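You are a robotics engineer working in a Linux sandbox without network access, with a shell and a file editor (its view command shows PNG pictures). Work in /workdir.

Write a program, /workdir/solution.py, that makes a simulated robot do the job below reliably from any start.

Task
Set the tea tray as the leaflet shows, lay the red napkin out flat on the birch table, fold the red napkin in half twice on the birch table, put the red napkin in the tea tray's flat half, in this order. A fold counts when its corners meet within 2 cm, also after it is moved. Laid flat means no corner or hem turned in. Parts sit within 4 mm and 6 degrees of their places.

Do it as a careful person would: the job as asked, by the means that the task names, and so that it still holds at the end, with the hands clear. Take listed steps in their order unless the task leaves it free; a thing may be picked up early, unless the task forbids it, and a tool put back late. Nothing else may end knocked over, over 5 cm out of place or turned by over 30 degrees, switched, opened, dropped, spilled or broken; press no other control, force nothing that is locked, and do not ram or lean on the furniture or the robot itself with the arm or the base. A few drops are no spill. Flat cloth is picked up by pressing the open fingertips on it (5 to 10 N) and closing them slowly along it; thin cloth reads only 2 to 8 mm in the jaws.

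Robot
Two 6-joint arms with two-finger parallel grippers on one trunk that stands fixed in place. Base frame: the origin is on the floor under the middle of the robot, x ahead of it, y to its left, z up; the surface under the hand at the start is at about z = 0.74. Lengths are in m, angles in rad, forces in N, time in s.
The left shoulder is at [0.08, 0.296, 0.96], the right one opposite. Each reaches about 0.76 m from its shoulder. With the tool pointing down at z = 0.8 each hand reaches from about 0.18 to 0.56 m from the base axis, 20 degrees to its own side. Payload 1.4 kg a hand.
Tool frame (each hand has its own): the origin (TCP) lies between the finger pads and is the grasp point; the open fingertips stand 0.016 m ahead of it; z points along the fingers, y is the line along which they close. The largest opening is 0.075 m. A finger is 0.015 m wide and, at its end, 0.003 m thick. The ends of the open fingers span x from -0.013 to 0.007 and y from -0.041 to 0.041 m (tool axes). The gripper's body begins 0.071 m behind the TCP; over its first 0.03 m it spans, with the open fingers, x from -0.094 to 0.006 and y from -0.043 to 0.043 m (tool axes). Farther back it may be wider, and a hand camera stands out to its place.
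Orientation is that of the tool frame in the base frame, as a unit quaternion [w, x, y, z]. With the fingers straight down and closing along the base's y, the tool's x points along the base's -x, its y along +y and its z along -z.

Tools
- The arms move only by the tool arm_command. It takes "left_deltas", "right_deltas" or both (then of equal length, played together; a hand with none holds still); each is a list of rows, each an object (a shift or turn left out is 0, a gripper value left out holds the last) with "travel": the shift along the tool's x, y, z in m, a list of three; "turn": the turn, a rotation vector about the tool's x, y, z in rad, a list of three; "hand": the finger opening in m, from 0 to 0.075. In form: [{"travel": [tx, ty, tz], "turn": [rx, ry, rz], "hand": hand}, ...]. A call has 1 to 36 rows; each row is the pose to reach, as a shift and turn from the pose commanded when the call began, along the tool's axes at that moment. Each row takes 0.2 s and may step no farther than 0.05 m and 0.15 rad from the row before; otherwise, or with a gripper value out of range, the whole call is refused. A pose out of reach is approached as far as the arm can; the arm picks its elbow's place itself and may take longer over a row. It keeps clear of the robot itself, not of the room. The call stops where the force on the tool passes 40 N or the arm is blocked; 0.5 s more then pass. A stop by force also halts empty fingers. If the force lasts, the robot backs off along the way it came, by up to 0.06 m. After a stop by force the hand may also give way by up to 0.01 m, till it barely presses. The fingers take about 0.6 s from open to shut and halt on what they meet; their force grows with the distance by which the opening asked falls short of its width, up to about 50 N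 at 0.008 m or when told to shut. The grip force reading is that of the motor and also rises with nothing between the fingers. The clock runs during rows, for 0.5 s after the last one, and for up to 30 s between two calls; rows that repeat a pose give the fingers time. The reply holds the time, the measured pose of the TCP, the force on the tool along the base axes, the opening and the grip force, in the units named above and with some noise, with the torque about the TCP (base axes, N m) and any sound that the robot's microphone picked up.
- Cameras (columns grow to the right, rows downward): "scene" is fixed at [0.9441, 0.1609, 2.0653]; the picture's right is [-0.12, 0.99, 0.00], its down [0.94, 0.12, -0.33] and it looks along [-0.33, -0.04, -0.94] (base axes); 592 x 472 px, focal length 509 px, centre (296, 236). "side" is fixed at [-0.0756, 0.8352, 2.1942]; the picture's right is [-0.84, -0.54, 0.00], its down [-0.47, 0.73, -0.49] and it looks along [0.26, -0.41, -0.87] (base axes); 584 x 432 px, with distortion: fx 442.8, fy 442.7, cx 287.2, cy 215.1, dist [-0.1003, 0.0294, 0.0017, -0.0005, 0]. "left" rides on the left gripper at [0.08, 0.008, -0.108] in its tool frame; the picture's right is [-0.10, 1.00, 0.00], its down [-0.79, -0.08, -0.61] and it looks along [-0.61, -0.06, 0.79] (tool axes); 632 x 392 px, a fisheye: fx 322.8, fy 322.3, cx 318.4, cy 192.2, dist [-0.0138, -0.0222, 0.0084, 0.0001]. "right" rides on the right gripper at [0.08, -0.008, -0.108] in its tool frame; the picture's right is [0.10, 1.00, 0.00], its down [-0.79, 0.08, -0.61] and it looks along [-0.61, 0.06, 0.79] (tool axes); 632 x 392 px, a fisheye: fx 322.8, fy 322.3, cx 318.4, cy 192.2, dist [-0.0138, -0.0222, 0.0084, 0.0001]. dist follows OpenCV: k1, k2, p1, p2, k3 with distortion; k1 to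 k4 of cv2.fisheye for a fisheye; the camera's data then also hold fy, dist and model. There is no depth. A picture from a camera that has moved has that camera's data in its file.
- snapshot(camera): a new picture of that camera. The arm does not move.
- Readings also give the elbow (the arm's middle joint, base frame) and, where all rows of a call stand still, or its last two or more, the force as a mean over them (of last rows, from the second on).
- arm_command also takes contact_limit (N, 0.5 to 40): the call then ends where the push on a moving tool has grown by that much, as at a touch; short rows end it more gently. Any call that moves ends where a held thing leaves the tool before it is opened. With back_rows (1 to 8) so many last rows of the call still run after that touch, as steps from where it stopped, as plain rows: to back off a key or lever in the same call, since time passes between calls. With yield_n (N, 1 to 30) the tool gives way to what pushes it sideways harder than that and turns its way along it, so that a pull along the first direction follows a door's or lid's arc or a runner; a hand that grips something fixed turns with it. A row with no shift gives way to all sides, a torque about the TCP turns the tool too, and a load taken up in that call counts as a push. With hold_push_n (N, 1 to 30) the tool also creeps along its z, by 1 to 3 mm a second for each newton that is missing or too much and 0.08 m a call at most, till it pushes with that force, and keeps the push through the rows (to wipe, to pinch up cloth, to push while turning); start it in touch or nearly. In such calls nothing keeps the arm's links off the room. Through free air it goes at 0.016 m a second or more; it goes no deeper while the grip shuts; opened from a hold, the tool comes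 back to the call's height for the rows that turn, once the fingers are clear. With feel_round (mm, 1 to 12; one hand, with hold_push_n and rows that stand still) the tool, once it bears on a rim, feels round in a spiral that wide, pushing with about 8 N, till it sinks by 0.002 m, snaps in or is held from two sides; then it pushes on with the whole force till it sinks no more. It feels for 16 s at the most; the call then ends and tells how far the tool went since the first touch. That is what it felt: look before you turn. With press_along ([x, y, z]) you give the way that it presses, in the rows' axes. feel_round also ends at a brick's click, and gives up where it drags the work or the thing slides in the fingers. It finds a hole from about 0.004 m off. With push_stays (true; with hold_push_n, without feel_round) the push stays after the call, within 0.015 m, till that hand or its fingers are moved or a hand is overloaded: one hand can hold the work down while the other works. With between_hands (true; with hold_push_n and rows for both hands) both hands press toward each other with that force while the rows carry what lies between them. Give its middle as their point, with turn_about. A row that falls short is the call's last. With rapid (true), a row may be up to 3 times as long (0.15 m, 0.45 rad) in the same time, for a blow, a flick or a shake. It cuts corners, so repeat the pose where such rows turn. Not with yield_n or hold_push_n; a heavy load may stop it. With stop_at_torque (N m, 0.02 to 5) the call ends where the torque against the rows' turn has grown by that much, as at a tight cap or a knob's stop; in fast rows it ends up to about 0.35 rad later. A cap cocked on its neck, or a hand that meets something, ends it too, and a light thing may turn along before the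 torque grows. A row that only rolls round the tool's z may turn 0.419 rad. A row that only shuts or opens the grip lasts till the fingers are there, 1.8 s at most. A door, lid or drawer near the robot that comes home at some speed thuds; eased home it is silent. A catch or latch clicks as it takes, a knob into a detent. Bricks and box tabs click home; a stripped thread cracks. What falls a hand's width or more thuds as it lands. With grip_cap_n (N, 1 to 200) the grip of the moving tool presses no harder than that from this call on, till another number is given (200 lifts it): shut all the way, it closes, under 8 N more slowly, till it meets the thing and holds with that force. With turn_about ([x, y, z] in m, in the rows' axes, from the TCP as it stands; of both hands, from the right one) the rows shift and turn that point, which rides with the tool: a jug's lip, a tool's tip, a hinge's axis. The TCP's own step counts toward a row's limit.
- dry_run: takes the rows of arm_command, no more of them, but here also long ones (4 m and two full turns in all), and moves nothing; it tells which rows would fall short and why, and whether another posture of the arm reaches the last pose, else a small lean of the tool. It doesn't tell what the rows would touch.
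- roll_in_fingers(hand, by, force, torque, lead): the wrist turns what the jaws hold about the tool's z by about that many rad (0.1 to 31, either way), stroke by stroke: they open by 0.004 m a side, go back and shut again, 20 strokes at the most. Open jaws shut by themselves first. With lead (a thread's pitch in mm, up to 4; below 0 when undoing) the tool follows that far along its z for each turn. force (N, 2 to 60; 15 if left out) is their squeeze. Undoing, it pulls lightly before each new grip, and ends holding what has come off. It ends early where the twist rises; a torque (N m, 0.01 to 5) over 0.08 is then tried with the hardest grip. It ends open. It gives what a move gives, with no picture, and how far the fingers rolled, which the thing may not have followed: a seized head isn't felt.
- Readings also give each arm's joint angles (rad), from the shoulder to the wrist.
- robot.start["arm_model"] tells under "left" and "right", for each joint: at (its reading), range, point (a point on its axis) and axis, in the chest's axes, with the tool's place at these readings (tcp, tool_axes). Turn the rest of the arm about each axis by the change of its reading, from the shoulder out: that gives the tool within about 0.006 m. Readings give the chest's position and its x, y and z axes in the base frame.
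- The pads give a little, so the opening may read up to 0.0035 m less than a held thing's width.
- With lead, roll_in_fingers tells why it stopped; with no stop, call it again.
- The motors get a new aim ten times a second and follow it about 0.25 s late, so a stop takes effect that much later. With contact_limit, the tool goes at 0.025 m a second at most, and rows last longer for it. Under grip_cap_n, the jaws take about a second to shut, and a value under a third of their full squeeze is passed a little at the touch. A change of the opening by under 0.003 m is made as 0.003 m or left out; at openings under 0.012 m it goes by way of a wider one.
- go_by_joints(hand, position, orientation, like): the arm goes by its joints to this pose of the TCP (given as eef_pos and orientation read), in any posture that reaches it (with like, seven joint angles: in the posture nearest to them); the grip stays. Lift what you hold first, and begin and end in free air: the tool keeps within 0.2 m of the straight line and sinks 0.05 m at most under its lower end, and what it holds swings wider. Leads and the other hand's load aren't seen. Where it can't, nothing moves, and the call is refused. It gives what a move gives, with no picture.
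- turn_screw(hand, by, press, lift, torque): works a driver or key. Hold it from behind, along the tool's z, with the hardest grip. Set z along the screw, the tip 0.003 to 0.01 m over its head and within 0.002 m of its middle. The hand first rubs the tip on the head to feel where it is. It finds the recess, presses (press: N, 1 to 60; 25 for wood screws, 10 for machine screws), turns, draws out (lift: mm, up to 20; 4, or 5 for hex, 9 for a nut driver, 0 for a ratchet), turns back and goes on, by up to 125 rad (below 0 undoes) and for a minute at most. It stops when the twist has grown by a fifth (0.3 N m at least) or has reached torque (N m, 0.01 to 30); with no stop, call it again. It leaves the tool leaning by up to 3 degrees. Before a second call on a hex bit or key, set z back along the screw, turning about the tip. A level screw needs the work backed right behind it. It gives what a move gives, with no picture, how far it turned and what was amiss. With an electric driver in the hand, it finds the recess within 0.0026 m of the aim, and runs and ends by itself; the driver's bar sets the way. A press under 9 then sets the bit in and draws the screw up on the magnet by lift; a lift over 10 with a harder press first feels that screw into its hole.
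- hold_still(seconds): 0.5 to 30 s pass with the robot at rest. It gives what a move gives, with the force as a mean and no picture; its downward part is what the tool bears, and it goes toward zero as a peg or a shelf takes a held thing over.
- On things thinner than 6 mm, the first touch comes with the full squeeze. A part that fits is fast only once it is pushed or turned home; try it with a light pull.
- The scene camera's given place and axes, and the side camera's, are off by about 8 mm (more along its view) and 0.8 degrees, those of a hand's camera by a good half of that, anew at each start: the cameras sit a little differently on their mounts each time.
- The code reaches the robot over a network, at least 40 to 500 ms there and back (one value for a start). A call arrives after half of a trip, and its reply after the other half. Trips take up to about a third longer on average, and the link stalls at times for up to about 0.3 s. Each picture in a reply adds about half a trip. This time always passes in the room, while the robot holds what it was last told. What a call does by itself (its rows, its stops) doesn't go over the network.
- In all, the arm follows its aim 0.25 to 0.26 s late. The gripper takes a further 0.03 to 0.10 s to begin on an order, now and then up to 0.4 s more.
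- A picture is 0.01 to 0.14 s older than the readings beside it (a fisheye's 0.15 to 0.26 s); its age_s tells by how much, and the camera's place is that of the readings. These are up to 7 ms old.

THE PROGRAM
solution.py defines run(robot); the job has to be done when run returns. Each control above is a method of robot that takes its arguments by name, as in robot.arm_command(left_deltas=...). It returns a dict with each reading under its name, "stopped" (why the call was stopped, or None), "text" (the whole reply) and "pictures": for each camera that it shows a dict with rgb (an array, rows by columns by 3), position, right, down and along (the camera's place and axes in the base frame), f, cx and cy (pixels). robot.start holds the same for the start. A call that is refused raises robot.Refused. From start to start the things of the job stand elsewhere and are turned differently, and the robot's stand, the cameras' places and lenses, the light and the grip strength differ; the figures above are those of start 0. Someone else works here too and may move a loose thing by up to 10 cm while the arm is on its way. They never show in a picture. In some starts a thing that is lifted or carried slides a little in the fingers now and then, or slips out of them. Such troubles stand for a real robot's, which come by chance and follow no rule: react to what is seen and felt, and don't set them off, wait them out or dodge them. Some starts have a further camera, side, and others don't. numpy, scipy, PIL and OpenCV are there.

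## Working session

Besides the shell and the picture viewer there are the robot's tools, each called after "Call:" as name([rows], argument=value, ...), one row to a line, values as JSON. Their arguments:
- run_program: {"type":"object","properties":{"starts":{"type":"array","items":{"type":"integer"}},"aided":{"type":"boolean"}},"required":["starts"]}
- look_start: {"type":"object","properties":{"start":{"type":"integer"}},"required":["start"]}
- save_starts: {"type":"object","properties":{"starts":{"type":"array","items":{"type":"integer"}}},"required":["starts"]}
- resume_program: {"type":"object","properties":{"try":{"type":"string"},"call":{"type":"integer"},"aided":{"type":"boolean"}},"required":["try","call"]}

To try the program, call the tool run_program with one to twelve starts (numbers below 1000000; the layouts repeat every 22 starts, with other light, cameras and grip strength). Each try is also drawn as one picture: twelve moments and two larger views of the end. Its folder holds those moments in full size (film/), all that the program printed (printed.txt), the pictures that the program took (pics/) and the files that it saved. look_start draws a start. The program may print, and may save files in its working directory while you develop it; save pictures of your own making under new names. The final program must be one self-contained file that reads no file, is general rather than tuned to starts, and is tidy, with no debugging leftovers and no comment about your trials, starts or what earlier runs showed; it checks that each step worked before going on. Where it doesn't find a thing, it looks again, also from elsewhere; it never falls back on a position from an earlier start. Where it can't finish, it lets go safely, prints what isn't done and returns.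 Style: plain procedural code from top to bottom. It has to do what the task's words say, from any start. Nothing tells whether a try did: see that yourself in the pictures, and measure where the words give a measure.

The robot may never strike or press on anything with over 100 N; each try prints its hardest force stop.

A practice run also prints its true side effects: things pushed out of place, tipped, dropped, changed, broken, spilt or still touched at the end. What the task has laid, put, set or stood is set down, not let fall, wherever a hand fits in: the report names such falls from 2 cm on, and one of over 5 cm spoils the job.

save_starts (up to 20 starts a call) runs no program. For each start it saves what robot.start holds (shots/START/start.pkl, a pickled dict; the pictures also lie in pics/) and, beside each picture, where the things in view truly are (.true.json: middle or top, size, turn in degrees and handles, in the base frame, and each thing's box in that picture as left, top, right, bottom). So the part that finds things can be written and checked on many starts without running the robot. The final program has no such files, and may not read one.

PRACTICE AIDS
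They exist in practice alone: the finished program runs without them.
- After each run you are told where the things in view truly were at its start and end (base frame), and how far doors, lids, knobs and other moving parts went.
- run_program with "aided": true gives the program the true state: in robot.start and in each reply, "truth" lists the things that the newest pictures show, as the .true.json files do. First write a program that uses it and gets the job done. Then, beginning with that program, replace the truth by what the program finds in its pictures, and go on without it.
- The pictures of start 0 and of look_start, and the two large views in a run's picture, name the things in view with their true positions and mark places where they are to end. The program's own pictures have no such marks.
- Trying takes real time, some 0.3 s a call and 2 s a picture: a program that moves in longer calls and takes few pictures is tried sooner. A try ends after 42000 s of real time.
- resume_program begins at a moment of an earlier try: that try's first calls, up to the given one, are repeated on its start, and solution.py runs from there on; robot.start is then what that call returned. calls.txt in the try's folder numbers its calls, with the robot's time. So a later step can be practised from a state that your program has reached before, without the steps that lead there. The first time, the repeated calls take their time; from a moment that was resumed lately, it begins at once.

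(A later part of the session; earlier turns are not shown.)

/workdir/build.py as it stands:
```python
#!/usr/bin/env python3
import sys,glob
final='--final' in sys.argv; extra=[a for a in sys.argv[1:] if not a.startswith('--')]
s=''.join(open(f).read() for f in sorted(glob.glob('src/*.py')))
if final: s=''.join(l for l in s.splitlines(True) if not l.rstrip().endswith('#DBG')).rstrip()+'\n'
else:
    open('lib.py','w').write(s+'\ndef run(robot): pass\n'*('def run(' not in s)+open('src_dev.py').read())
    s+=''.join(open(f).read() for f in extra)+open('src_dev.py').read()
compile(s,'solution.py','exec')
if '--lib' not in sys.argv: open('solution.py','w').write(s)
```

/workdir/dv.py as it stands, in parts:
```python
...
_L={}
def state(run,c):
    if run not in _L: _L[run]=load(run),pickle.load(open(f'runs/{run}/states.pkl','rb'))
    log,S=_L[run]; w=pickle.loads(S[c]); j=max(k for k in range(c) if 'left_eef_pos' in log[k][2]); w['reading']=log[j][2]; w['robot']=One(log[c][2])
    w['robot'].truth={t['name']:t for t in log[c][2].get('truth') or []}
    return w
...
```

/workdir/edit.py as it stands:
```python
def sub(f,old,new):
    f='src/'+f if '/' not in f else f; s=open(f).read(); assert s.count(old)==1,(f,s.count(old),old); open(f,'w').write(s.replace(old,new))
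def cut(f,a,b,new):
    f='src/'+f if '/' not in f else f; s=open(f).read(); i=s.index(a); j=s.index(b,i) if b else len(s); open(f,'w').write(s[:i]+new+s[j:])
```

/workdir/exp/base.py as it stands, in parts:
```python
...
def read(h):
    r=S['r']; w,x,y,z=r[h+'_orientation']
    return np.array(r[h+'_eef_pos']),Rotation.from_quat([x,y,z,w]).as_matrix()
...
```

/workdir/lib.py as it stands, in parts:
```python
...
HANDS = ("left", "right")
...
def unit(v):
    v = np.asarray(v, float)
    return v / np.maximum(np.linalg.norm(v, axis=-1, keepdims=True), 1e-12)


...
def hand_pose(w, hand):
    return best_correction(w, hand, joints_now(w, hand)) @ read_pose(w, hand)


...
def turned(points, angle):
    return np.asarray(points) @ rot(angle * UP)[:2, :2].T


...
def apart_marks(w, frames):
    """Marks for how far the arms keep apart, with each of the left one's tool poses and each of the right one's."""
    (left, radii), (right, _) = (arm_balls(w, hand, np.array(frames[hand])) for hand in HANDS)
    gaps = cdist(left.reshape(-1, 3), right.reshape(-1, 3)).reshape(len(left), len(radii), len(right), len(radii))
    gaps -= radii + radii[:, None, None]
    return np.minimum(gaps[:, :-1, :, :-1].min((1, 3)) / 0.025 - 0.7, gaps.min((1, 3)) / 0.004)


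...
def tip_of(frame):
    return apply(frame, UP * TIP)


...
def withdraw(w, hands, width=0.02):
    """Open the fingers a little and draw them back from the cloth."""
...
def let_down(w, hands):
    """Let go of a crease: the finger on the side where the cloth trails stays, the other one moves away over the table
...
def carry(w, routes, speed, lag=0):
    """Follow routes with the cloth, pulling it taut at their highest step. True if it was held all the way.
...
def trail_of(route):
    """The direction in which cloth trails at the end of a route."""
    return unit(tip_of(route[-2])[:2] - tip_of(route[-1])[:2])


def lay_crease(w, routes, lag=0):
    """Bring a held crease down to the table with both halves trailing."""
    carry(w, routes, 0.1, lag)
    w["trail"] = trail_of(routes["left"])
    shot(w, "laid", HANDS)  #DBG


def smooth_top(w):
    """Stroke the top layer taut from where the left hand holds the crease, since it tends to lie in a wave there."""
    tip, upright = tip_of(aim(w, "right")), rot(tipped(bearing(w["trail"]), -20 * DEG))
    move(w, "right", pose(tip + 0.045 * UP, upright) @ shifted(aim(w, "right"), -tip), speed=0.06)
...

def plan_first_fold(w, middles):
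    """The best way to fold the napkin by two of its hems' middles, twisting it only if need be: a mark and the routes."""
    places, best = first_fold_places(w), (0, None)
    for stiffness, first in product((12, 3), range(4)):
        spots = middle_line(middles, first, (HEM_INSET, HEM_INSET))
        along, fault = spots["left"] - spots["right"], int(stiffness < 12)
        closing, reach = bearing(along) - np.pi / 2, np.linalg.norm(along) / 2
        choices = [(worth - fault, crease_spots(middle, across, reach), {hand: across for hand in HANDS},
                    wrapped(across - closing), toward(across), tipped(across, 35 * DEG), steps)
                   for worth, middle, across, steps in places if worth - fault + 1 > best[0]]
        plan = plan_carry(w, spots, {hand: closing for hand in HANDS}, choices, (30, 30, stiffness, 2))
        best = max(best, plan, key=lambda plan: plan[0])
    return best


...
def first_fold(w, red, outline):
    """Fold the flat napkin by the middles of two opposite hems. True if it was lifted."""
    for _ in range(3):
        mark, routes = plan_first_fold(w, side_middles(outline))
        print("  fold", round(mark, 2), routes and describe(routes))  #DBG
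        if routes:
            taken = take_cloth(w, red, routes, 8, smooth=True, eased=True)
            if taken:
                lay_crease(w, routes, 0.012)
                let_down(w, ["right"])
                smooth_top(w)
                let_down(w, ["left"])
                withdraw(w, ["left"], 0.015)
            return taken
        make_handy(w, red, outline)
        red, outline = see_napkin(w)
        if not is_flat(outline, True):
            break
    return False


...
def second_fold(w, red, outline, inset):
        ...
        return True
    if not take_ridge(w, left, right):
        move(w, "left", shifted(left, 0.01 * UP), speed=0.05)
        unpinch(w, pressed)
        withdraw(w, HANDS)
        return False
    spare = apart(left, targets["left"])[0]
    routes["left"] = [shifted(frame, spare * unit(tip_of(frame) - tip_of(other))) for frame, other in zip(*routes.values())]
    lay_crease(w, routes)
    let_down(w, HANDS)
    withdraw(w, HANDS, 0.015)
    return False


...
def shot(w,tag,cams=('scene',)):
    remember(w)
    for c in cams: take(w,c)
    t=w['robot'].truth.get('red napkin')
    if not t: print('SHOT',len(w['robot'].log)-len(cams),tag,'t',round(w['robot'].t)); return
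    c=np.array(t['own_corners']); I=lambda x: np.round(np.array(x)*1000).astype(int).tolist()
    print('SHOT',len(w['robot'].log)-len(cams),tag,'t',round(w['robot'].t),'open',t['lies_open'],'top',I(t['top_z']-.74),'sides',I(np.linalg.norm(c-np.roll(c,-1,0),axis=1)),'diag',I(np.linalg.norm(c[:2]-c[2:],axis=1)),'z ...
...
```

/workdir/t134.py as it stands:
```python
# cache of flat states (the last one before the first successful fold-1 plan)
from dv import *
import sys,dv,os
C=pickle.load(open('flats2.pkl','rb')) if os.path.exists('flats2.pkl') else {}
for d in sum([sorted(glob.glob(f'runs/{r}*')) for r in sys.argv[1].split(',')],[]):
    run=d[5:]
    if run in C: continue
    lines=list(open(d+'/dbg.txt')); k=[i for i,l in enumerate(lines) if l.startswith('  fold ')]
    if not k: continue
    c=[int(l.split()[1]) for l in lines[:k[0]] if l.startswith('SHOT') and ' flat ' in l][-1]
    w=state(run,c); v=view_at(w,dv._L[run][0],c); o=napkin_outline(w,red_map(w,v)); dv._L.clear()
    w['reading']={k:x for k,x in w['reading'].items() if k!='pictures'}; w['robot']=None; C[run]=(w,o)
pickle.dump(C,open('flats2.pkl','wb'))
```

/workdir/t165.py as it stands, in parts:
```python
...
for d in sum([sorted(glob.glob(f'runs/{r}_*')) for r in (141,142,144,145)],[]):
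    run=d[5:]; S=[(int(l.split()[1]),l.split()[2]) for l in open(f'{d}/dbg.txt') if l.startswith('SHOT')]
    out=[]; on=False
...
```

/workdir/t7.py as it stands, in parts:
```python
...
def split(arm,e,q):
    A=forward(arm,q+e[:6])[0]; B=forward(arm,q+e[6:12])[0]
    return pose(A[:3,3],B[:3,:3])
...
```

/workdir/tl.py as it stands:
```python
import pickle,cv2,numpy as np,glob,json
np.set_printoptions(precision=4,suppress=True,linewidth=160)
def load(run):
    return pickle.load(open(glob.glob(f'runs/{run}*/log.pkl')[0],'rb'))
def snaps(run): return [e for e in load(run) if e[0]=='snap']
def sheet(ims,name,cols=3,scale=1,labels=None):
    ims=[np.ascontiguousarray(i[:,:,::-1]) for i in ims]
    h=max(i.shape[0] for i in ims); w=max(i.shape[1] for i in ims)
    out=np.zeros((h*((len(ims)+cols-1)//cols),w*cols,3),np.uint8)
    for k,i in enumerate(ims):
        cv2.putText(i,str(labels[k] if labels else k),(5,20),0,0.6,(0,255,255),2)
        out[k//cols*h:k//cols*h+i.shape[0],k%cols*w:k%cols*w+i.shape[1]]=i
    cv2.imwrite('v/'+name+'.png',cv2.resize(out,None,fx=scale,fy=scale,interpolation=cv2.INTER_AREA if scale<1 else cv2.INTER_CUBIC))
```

View /workdir/v/a.png

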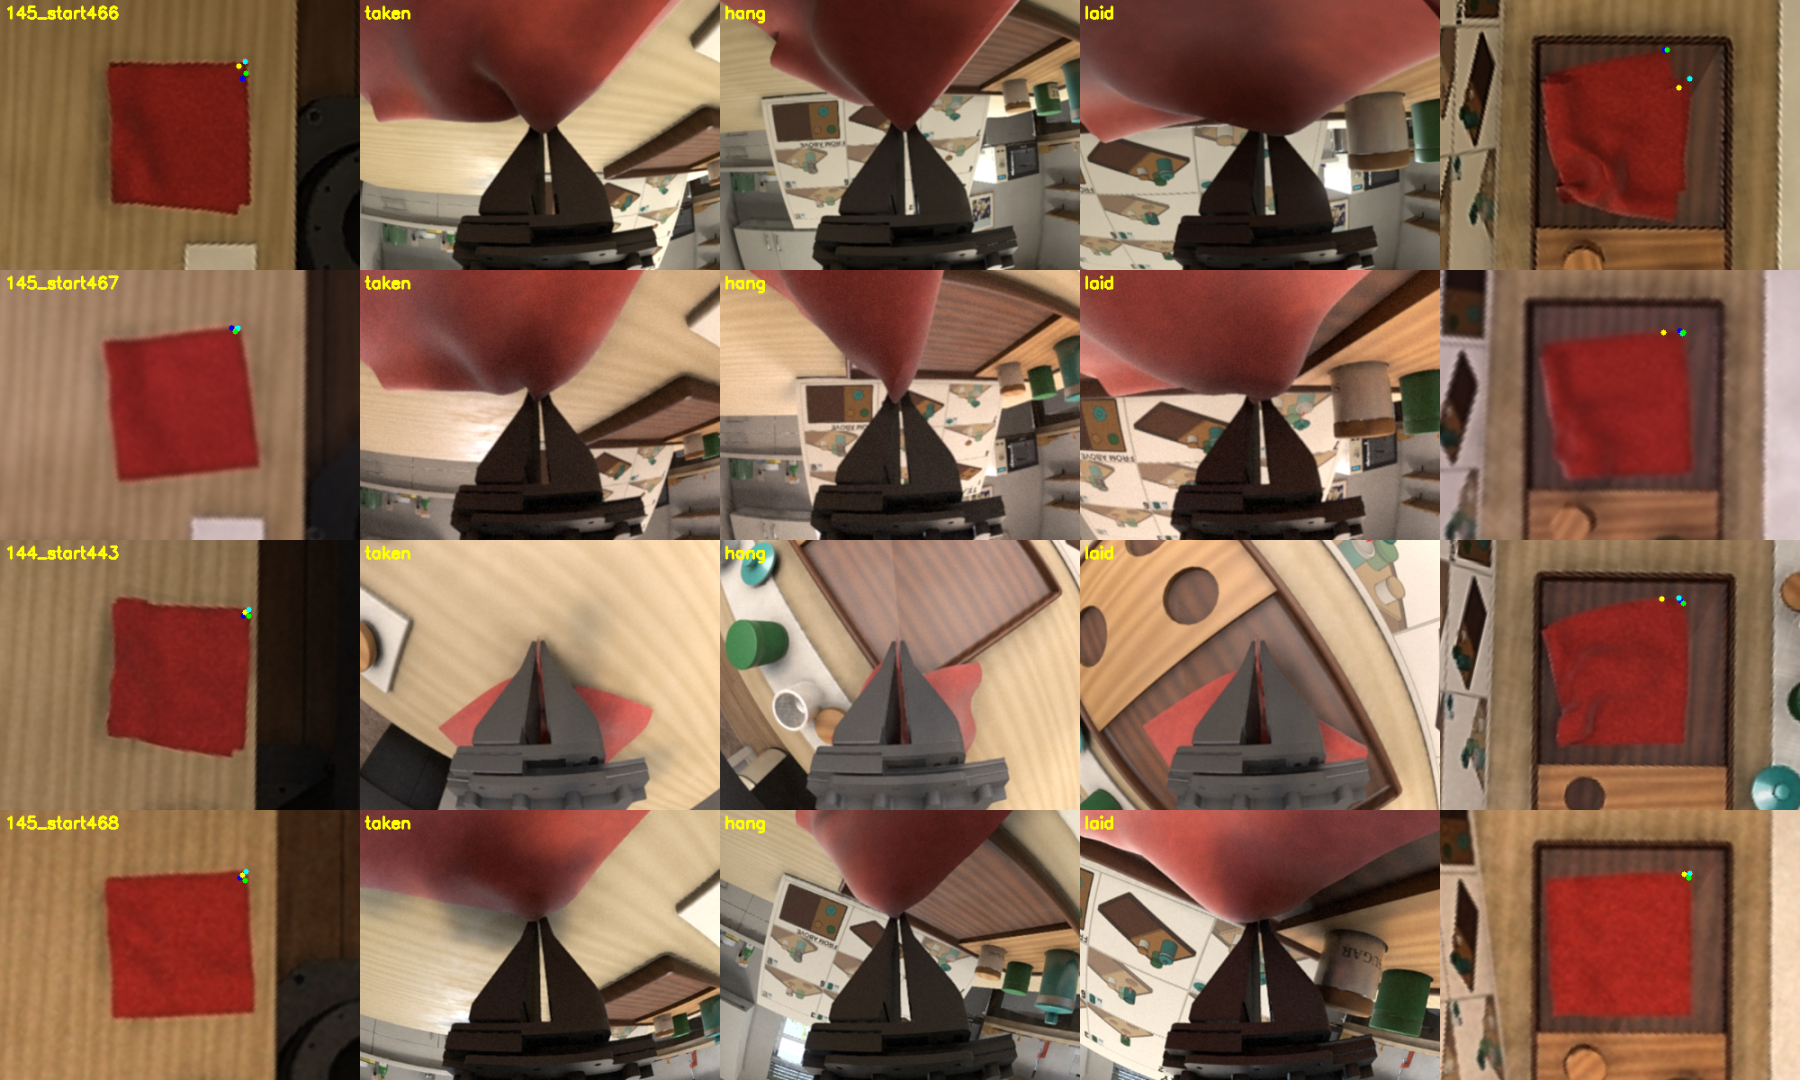

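```bash
cd /workdir; cat > t169.py <<'E'
import glob,re,sys
for d in sum([sorted(glob.glob(f'runs/{r}_*')) for r in sys.argv[1].split(',')],[]):
    L=open(d+'/dbg.txt').read().split('\n'); S=[]
    for l in L:
        if l.startswith('SHOT'):
            p=l.split(); m=re.search(r'sides (\[.*?\])',l)
            if m: s=sorted(eval(m.group(1))); S.append((p[2],s[:2],p[8]))
            if p[2]=='fold1': print(d[5:],*[f'{t} {g[1]}/{g[0]} top{z}' for t,g,z in S[-5:] if t in('hang','laid','smooth','fold1')],sm,sl,sep=' | ')
        if l.startswith('  smooth'): sm=l.strip()[7:].replace("'r': ",'').split('),')[0]; sl=''
        if l.startswith('  slid '): sl=l.strip()[5:].replace('.','')
E
python3 t169.py 144,145; python3 t127.py 145 laid 0.5 >/dev/null 2>&1; head -30 t127.py
```

```text
144_start440 | hang 37/29 top191 | laid 15/3 top25 | smooth 15/5 top24 | smooth 14/6 top26 | fold1 15/3 top10 | 0.55 {[(30, 20 | [ 16 -29 -13] [ 12 -33   0]
144_start441 | hang 22/6 top193 | laid 4/4 top18 | smooth 4/4 top20 | smooth 12/5 top21 | fold1 5/2 top12 | 0.29 {[(60, 40 | [ 12 -26  -3] [ 12 -33   0]
144_start442 | hang 23/20 top195 | laid 13/2 top30 | smooth 13/3 top29 | smooth 12/10 top32 | fold1 13/3 top8 | 0.46 {[(30, 30 | [ 13 -21  -8] [ 12 -33   0]
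144_start443 | hang 25/22 top204 | laid 9/5 top24 | smooth 9/5 top29 | smooth 9/3 top29 | fold1 9/2 top9 | 0.45 {[(-90, 30 | [ 22 -29 -16] [ 20 -29   0]
144_start444 | hang 30/24 top195 | laid 13/6 top22 | smooth 11/5 top23 | smooth 11/8 top24 | fold1 12/3 top9 | 0.31 {[(60, 40 | [ 13 -26  -6] [ 12 -33   0]
144_start447 | hang 32/29 top187 | laid 15/8 top18 | smooth 16/7 top21 | smooth 15/11 top21 | fold1 15/6 top10 | 0.28 {[(45, 40 | [ 10 -31  -2] [ 12 -33   0]
144_start448 | hang 30/30 top196 | laid 11/10 top20 | smooth 10/10 top22 | smooth 10/9 top22 | fold1 10/5 top11 | 0.56 {[(30, 20 | [ 22 -23  -6] [ 20 -29   0]
144_start453 | hang 31/31 top198 | laid 14/8 top21 | smooth 16/8 top21 | smooth 14/5 top21 | fold1 15/4 top10 | 0.56 {[(30, 20 | [ 22 -24  -6] [ 20 -29   0]
144_start455 | hang 32/31 top194 | laid 12/2 top17 | smooth 11/2 top19 | smooth 11/2 top20 | fold1 11/1 top7 | 0.56 {[(-90, 20 | [ 22 -25  -6] [ 20 -29   0]
144_start459 | hang 43/19 top190 | laid 8/5 top18 | smooth 7/4 top20 | smooth 8/5 top21 | fold1 8/4 top7 | 0.3 {[(45, 40 | [ 14 -27  -8] [ 12 -33   0]
144_start460 | hang 35/25 top195 | laid 12/8 top28 | smooth 13/9 top27 | smooth 8/8 top28 | fold1 8/2 top12 | 0.44 {[(30, 30 | [  8 -22  -7] [  3 -35   0]
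144_start460 | hang 37/29 top192 | laid 25/18 top18 | smooth 22/18 top22 | smooth 22/14 top26 | fold1 22/12 top20 | 0.02 {[(30, 48 | [ 14 -21  -6] [ 12 -33   0]
144_start460 | hang 21/6 top195 | laid 14/5 top31 | smooth 14/5 top32 | smooth 9/5 top33 | fold1 5/4 top14 | 0.43 {[(15, 30 | [  8 -23  -7] [  3 -35   0]
145_start462 | hang 23/20 top196 | laid 14/8 top23 | smooth 15/7 top21 | smooth 14/1 top22 | fold1 14/2 top10 | 0.3 {[(60, 40 | [ 13 -27 -13] [ 12 -33   0]
145_start463 | hang 31/23 top193 | laid 7/7 top23 | smooth 7/6 top21 | smooth 7/4 top22 | fold1 7/3 top10 | 0.31 {[(60, 40 | [ 14 -25  -7] [ 12 -33   0]
145_start464 | hang 42/19 top195 | laid 26/15 top24 | smooth 24/15 top20 | smooth 24/16 top22 | fold1 24/16 top17 | 0.53 {[(-105, 20 | [ 14 -27  -5] [ 12 -33   0]
145_start464 | hang 39/22 top196 | laid 7/5 top21 | smooth 6/5 top19 | smooth 7/4 top22 | fold1 6/5 top7 | 0.54 {[(-105, 20 | [ 12 -26  -6] [ 12 -33   0]
145_start465 | hang 27/22 top193 | laid 12/3 top25 | smooth 13/4 top22 | smooth 13/4 top27 | fold1 13/4 top11 | 0.03 {[(15, 48 | [ 14 -20  -5] [ 12 -33   0]
145_start466 | hang 27/26 top192 | laid 15/8 top19 | smooth 15/8 top21 | smooth 15/2 top22 | fold1 15/6 top8 | 0.3 {[(60, 40 | [ 12 -26  -4] [ 12 -33   0]
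145_start467 | hang 32/28 top194 | laid 9/9 top20 | smooth 9/8 top22 | smooth 9/8 top24 | fold1 9/5 top5 | 0.45 {[(30, 30 | [ 13 -27  -7] [ 12 -33   0]
145_start468 | hang 37/25 top197 | laid 8/5 top23 | smooth 6/4 top24 | smooth 22/3 top24 | fold1 19/3 top16 | 0.31 {[(45, 40 | [ 15 -27  -4] [ 12 -33   0]
145_start468 | hang 44/28 top199 | laid 23/10 top22 | smooth 21/9 top25 | smooth 23/2 top25 | fold1 21/5 top20 | 0.05 {[(30, 48 | [  5 -22  -6] [  3 -35   0]
145_start468 | hang 30/23 top192 | laid 11/8 top26 | smooth 12/9 top24 | smooth 14/9 top25 | fold1 9/2 top8 | 0.1 {[(45, 48 | [  6 -23  -9] [  3 -35   0]
145_start469 | hang 35/34 top196 | laid 21/8 top21 | smooth 19/8 top23 | smooth 20/11 top24 | fold1 20/5 top16 | 0.42 {[(30, 30 | [  9 -20  -5] [  3 -35   0]
145_start470 | hang 29/29 top192 | laid 8/7 top18 | smooth 8/7 top20 | smooth 8/4 top20 | fold1 8/3 top6 | 0.57 {[(-90, 20 | [ 21 -24 -10] [ 20 -29   0]
145_start471 | hang 29/27 top192 | laid 13/3 top18 | smooth 13/5 top20 | smooth 13/5 top22 | fold1 13/4 top7 | 0.46 {[(60, 30 | [ 13 -25  -5] [ 12 -33   0]
145_start472 | hang 46/27 top201 | laid 4/4 top20 | smooth 7/5 top21 | smooth 17/5 top21 | fold1 6/5 top22 | 0.31 {[(45, 40 | [ 11 -27  -7] [ 12 -33   0]
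145_start473 | hang 34/26 top189 | laid 14/10 top23 | smooth 14/9 top23 | smooth 13/5 top23 | fold1 13/5 top17 | 0.31 {[(45, 40 | [ 14 -23  -4] [ 12 -33   0]
# t127.py RUNS tags scale: per run a row: hand pictures at the tags (first occurrence), + top view at fold1
from dv import *
import sys,dv
ims=[];L=[];tags=sys.argv[2].split(',')
for d in sum([sorted(glob.glob(f'runs/{r}*')) for r in sys.argv[1].split(',')],[]):
    run=d[5:]; log=load(run); S=[(int(l.split()[1]),l.split()[2]) for l in open(d+'/dbg.txt') if l.startswith('SHOT')]
    if not any(t=='fold1' for c,t in S): continue
    e=[c for c,t in S if t=='fold1'][0]
    for tag in tags:
        c=[c for c,t in S if t==tag and c<e][-1]
        for k in (0,1):
            im=list(log[c+k][2]['pictures'].values())[0]['rgb'][0:300,116:516].astype(np.float32); ims.append(np.uint8(np.clip(255*(im/np.percentile(im,99.5))**1.2,0,255))); L.append(f'{run[:3]} {run[9:]} {tag} {"lr"[k]}')
    w=state(run,e); v=view_at(w,log,e); T=v['truth']; tb=w['places']['table']
    p=apply(on_table(tb)@inverse(on_table(np.r_[T['birch table']['top'][:2],0])),T['red napkin']['own_corners'])
    m=napkin_outline(w,red_map(w,v)).mean(0); res=.001; xs=m[0]+np.arange(.2,-.2,-res)[:400]; ys=m[1]+np.arange(.15,-.15,-res)[:300]
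    im=np.clip(top_view(v,v['rgb'],xs,ys,.004),0,255); im=np.uint8(255*(im/255)**1.5).copy()
    for i,q in enumerate(p): cv2.circle(im,(int((ys[0]-q[1])/res),int((xs[0]-q[0])/res)),3,[(0,0,255),(255,255,0),(0,255,255),(0,255,0)][i],-1)
    ims.append(np.rot90(im).copy()); L.append('')
    dv._L.clear()
sheet(ims,'a',2*len(tags)+1,float(sys.argv[3]),L)
```

```bash
cd /workdir && python3 - <<'E'
from edit import *
cut('h_fold.py','def lay_crease','def plan_first_fold','''def lay_crease(w, routes, lag=0):
    """Lay a held crease down with both halves trailing, and let go."""
    carry(w, routes, 0.1, lag)
    w["trail"] = trail_of(routes["left"])
    shot(w, "laid", HANDS)  #DBG
    let_down(w, HANDS)
    withdraw(w, HANDS, 0.015)


''')
sub('h_fold.py','''                let_down(w, ["right"])
                smooth_top(w)
                let_down(w, ["left"])
                withdraw(w, ["left"], 0.015)
''','')
sub('h_fold.py','''    lay_crease(w, routes)
    let_down(w, HANDS)
    withdraw(w, HANDS, 0.015)
''','''    lay_crease(w, routes)
''')
E
grep -n "let_down" src/*.py | cut -c1-100; ./build.py --lib; python3 t134.py 145,142; python3 t95.py 145 | cut -c1-210; sed -i 's/gaps.min((1, 3)) \/ 0.004)/9)/' lib.py; echo NOBALL; python3 t95.py 145 | cut -c1-210; ./build.py --lib
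```

```text
src/f_hands.py:329:def let_down(w, hands):
src/h_fold.py:110:    let_down(w, HANDS)
462 [0.63 0.17] [ 0.18 -0.28] 1 4s 1.89 {l:[(-89,10),(-150,40)],r:[(-269,20),(65,30)]} tw[0,35] ac-61 M[0.24,-0.25] | 0.38 {l:[(-61,40),(-90,41)],r:[(-241,40),(90,24)]}
463 [0.73 0.13] [ 0.17 -0.28] 2 3s 2.92 {l:[(-88,20),(-132,44)],r:[(-268,20),(30,40)]} tw[17,0] ac-60 M[0.13,-0.22] | 0.48 {l:[(-60,40),(-90,41)],r:[(-240,40),(90,24)]}
464 [0.64 0.18] [ 0.2  -0.27] 6 4s 2.15 {l:[(-84,10),(-150,36)],r:[(-264,20),(30,40)]} tw[0,0] ac-60 M[0.19,-0.34] | 0.30 {l:[(-60,44),(-90,45)],r:[(-60,35),(-90,20)]}
465 [0.64 0.12] [ 0.17 -0.28] 0 3s 1.44 {l:[(-90,0),(-150,36)],r:[(-270,0),(65,35)]} tw[0,35] ac-60 M[0.22,-0.22] | 0.38 {l:[(-60,40),(-90,41)],r:[(-240,40),(90,24)]}
466 [0.74 0.12] [ 0.2  -0.27] 4 3s 1.92 {l:[(-87,30),(-132,39)],r:[(-267,10),(30,36)]} tw[18,0] ac-60 M[0.13,-0.19] | 0.48 {l:[(-60,40),(-90,41)],r:[(-240,40),(90,24)]}
467 [0.73 0.12] [ 0.16 -0.28] -0 3s 2.66 {l:[(-90,20),(-132,39)],r:[(90,10),(30,36)]} tw[18,0] ac-60 M[0.13,-0.22] | 0.48 {l:[(-60,40),(-90,41)],r:[(-240,40),(90,24)]}
468 [0.73 0.17] [ 0.2  -0.27] -7 2s 3.12 {l:[(84,20),(30,36)],r:[(84,10),(30,36)]} tw[0,0] ac-60 M[0.16,-0.25] | 0.48 {l:[(-60,40),(-90,41)],r:[(-240,40),(90,24)]}
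469 [0.78 0.08] [ 0.2  -0.27] 1 1s none
470 [0.68 0.06] [ 0.17 -0.28] -3 3s 1.70 {l:[(-94,20),(-150,35)],r:[(86,0),(30,35)]} tw[0,0] ac-60 M[0.2,-0.19] | 0.46 {l:[(-60,40),(-90,41)],r:[(-240,40),(90,24)]}
471 [0.64 0.18] [ 0.2  -0.27] -2 5s 2.19 {l:[(-93,10),(-152,40)],r:[(87,20),(30,40)]} tw[-2,0] ac-60 M[0.21,-0.34] | 0.18 {l:[(-60,44),(-90,45)],r:[(-60,35),(-90,20)]}
472 [0.64 0.22] [ 0.2  -0.29] 8 5s 2.20 {l:[(-261,20),(30,36)],r:[(-261,20),(27,36)]} tw[0,-3] ac-60 M[0.22,-0.28] | 0.38 {l:[(-60,40),(-90,41)],r:[(-240,40),(90,24)]}
473 [0.74 0.11] [ 0.18 -0.27] -0 3s 2.03 {l:[(89,30),(30,36)],r:[(89,10),(30,36)]} tw[0,0] ac-60 M[0.13,-0.16] | 0.47 {l:[(-60,40),(-90,41)],r:[(-240,40),(90,24)]}
NOBALL
462 [0.63 0.17] [ 0.18 -0.28] 1 3s 1.89 {l:[(-89,10),(-150,40)],r:[(-269,20),(65,30)]} tw[0,35] ac-61 M[0.24,-0.25] | 0.38 {l:[(-61,40),(-90,41)],r:[(-241,40),(90,24)]}
463 [0.73 0.13] [ 0.17 -0.28] 2 2s 2.92 {l:[(-88,20),(-132,44)],r:[(-268,20),(30,40)]} tw[17,0] ac-60 M[0.13,-0.22] | 0.48 {l:[(-60,40),(-90,41)],r:[(-240,40),(90,24)]}
464 [0.64 0.18] [ 0.2  -0.27] 6 4s 2.15 {l:[(-84,10),(-150,36)],r:[(-264,20),(30,40)]} tw[0,0] ac-60 M[0.19,-0.34] | 0.30 {l:[(-60,44),(-90,45)],r:[(-60,35),(-90,20)]}
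465 [0.64 0.12] [ 0.17 -0.28] 0 3s 1.44 {l:[(-90,0),(-150,36)],r:[(-270,0),(65,35)]} tw[0,35] ac-60 M[0.22,-0.22] | 0.38 {l:[(-60,40),(-90,41)],r:[(-240,40),(90,24)]}
466 [0.74 0.12] [ 0.2  -0.27] 4 3s 1.92 {l:[(-87,30),(-132,39)],r:[(-267,10),(30,36)]} tw[18,0] ac-60 M[0.13,-0.19] | 0.48 {l:[(-60,40),(-90,41)],r:[(-240,40),(90,24)]}
467 [0.73 0.12] [ 0.16 -0.28] -0 3s 2.66 {l:[(-90,20),(-132,39)],r:[(90,10),(30,36)]} tw[18,0] ac-60 M[0.13,-0.22] | 0.48 {l:[(-60,40),(-90,41)],r:[(-240,40),(90,24)]}
468 [0.73 0.17] [ 0.2  -0.27] -7 2s 3.12 {l:[(84,20),(30,36)],r:[(84,10),(30,36)]} tw[0,0] ac-60 M[0.16,-0.25] | 0.48 {l:[(-60,40),(-90,41)],r:[(-240,40),(90,24)]}
469 [0.78 0.08] [ 0.2  -0.27] 1 1s none
470 [0.68 0.06] [ 0.17 -0.28] -3 3s 1.70 {l:[(-94,20),(-150,35)],r:[(86,0),(30,35)]} tw[0,0] ac-60 M[0.2,-0.19] | 0.46 {l:[(-60,40),(-90,41)],r:[(-240,40),(90,24)]}
471 [0.64 0.18] [ 0.2  -0.27] -2 3s 2.66 {l:[(-93,10),(-150,40)],r:[(87,10),(48,34)]} tw[0,18] ac-60 M[0.24,-0.25] | 0.12 {l:[(-60,35),(-90,36)],r:[(-240,40),(90,24)]}
472 [0.64 0.22] [ 0.2  -0.29] 8 4s 2.26 {l:[(-81,10),(-132,34)],r:[(-261,0),(48,35)]} tw[17,17] ac-60 M[0.24,-0.31] | 0.13 {l:[(-60,35),(-90,36)],r:[(-240,40),(90,24)]}
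473 [0.74 0.11] [ 0.18 -0.27] -0 3s 2.03 {l:[(89,30),(30,36)],r:[(89,10),(30,36)]} tw[0,0] ac-60 M[0.13,-0.16] | 0.47 {l:[(-60,40),(-90,41)],r:[(-240,40),(90,24)]}
```

```bash
cd /workdir && cat > t170.py <<'E'
from dv import *
import sys,dv
for d in sum([sorted(glob.glob(f'runs/{r}_*')) for r in (141,142,144,145)],[]):
    run=d[5:]; lines=open(f'{d}/dbg.txt').read().split('\n'); S=[(int(l.split()[1]),l.split()[2],i) for i,l in enumerate(lines) if l.startswith('SHOT')]
    for k,(c,t,i) in enumerate(S):
        if t=='ridge' and S[k-1][1].startswith('fold'):
            w=state(run,c); log=dv._L[run][0]
            def cor(c):
                T={t['name']:t for t in log[c][2].get('truth') or []}
                return np.array(T['red napkin']['own_corners']) if 'red napkin' in T else None
            took=[x for x in S[k:] if x[1]=='took'][0]; w2=state(run,took[0]); P=cor(took[0]); P0=cor(c); F=cor(S[k-1][0])
            R=hand_pose(w2,'right'); Lh=hand_pose(w,'left')
            # frame: along the hems of the flat half
            a,b=np.unravel_index(cdist(F,F).argmax(),(4,4)); ax=unit((F[a]-F[b])[:2]); ax*=np.sign(ax[0]); nm=turned(ax,np.pi/2)
            f=lambda P:np.round(np.sort((P[:,:2]-F[:,:2].mean(0))@ax)*1000).astype(int)
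            g=lambda p:int((p[:2]-F[:,:2].mean(0))@ax*1000)
            pin=[l for l in lines[S[k-1][2]:i] if 'pinch' in l or 'regrip' in l]
            gap=[max(map(int,__import__('re').findall(r':(\d+)',l))) for l in lines[i:] if l.startswith('FOLD2')][0]
            print(run[9:],f(P0),'in',int((P0-F)[:,:2].mean(0)@nm*1000),f(P),'L',g(tip_of(Lh)),'R',g(tip_of(R)),lines[took[2]].split('w [')[1][:-1],'gap',gap,pin[0].split('array')[1][:-2].replace(' ',''),len(pin)-1 or '')
    dv._L.clear()
E
python3 t170.py
```

```text
396 [-141 -130  134  136] in 31 [-111  -99  109  110] L 0 R -1 19, 89 gap 15 ([2.3,-4.1,2.9]) 
398 [-137 -127  131  134] in 31 [-111  -84  116  118] L 11 R 11 20, 32 gap 24 ([1.6,-6.,2.1]) 
399 [-143 -127  132  136] in 28 [-121  -95  110  111] L 0 R -3 20, 30 gap 19 ([3.4,-4.2,2.8]) 
400 [-139 -129  129  130] in 28 [-98 -85  95  97] L 4 R 4 23, 27 gap 7 ([1.8,-4.1,2.2]) 
401 [-132 -131  131  134] in 29 [-97 -96  97 100] L 1 R 1 23, 25 gap 8 ([0.9,-3.2,1.6]) 
402 [-138 -132  129  133] in 26 [-114 -107  118  121] L -9 R -6 22, 34 gap 8 ([2.3,-1.9,1.3]) 
404 [-140 -135  131  134] in 27 [-121 -115  111  112] L -4 R -4 22, 30 gap 9 ([1.3,-1.8,1.4]) 
405 [-135 -128  133  133] in 30 [-94 -83  95  95] L 8 R 8 21, 29 gap 12 ([1.3,-3.4,2.3]) 
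406 [-134 -134  132  133] in 28 [-105 -102  108  110] L 7 R 7 23, 30 gap 11 ([3.9,-3.2,1.6]) 
408 [-143 -134  136  140] in 29 [-102  -99  134  138] L 0 R -1 23, 26 gap 62 ([2.,-3.6,2.3]) 
408 [-133 -133  132  136] in 28 [-100  -93  113  116] L -4 R -1 23, 40 gap 7 ([2.3,-3.9,3.1]) 
409 [-139 -126  131  132] in 30 [-112  -91  118  119] L -5 R -4 21, 25 gap 18 ([2.3,-3.6,2.5]) 
410 [-139 -131  133  135] in 28 [-111  -89  106  107] L 5 R 3 21, 27 gap 10 ([2.7,-2.2,2.7]) 
411 [-139 -126  132  138] in 28 [-121 -104  116  123] L 8 R 5 20, 110 gap 27 ([3.8,-3.3,2.8]) 
412 [-142 -136  135  138] in 32 [-121 -115  100  100] L 1 R 1 20, 31 gap 12 ([1.9,-3.7,1.5]) 
413 [-141 -133  128  134] in 29 [-97 -94  97 100] L 0 R 3 20, 27 gap 5 ([0.8,-2.3,1.6]) 
414 [-134 -131  128  132] in 22 [-100  -95   98  101] L 0 R 0 22, 28 gap 3 ([1.5,-4.1,1.6]) 
415 [-159 -147  140  154] in 51 [-160 -148  140  153] L -12 R -4 19, 0 gap 69 ([0.8,-3.,2.6]) 
415 [-140 -137  125  139] in 46 [-141 -137  125  138] L -6 R -1 19, 0 gap 103 ([4.7,-5.5,5.1]) 
416 [-142 -132  131  133] in 29 [-125 -106  115  117] L -9 R -13 22, 89 gap 133 ([2.,-2.9,1.9]) 
417 [-140 -127  135  140] in 27 [-101  -85  114  117] L 4 R 1 22, 33 gap 14 ([4.1,-1.7,2.3]) 
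429 [-140 -133  128  129] in 25 [-100  -89   99  103] L 2 R 1 19, 34 gap 15 ([3.4,-4.4,1.4]) 
441 [-128 -124  126  129] in 23 [-103  -99   94   95] L 1 R -1 22, 26 gap 7 ([3.,-1.7,2.3]) 
442 [-143 -132  130  133] in 24 [-102  -86   97   98] L 11 R 14 22, 27 gap 10 ([1.7,-3.6,3.5]) 
443 [-134 -126  139  142] in 26 [-119 -107  114  117] L 1 R 0 20, 46 gap 9 ([2.9,-2.8,2.2]) 
447 [-142 -130  129  132] in 25 [-117 -109  100  101] L 0 R 1 20, 27 gap 27 ([0.6,-4.,2.2]) 
453 [-139 -128  133  135] in 29 [-102  -88   99  101] L 0 R -1 20, 32 gap 13 ([4.6,-1.9,1.6]) 
455 [-132 -124  138  139] in 29 [-111 -100  100  103] L 4 R 3 22, 61 gap 28 ([1.8,-2.4,2.]) 
459 [-134 -131  134  140] in 28 [-110 -109  112  120] L -2 R 0 23, 39 gap 11 ([0.6,-3.4,2.]) 
460 [-135 -132  130  133] in 22 [-98 -94 111 115] L -4 R -7 22, 32 gap 22 ([3.4,-4.6,2.2]) 
462 [-146 -134  135  136] in 31 [-119 -105  112  116] L -1 R 0 21, 28 gap 16 ([1.5,-3.3,2.8]) 
463 [-137 -131  131  133] in 26 [-96 -89 102 102] L 3 R 6 19, 24 gap 10 ([1.6,-2.3,2.3]) 
464 [-149 -128  129  140] in 29 [-124  -99  119  119] L 9 R 11 22, 67 gap 121 ([1.4,-3.,1.3]) 
464 [-144 -143  134  140] in 35 [-114 -106  112  117] L 12 R 15 20, 31 gap 10 ([0.8,-3.2,1.5]) 
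465 [-137 -125  127  129] in 24 [-100  -91   97   98] L 6 R 4 20, 25 gap 19 ([2.4,-3.1,1.9]) 
466 [-142 -129  130  132] in 27 [-115 -102  113  113] L 2 R 2 20, 35 gap 19 ([1.9,-4.1,1.6]) 
467 [-141 -133  129  133] in 26 [-99 -94  97  99] L 0 R 0 21, 31 gap 7 ([0.6,-3.7,3.]) 
468 [-138 -132  128  130] in 27 [-112 -105  114  116] L 0 R -1 21, 30 gap 10 ([2.1,-3.1,2.5]) 
469 [-153 -141  152  155] in 38 [-139 -118  119  120] L -4 R -6 18, 26 gap 36 ([1.4,-5.,2.2]) 
470 [-139 -132  135  138] in 26 [-113 -107  108  109] L -3 R -7 22, 90 gap 131 ([4.3,-3.4,3.7]) 
471 [-140 -129  131  133] in 27 [-109 -100   88   91] L 10 R 11 21, 26 gap 15 ([3.1,-4.3,2.1]) 
472 [-148 -147  152  156] in 44 [-148 -147  152  156] L 11 R 10 22, 0 gap 307 ([4.1,-2.9,1.6]) 
```

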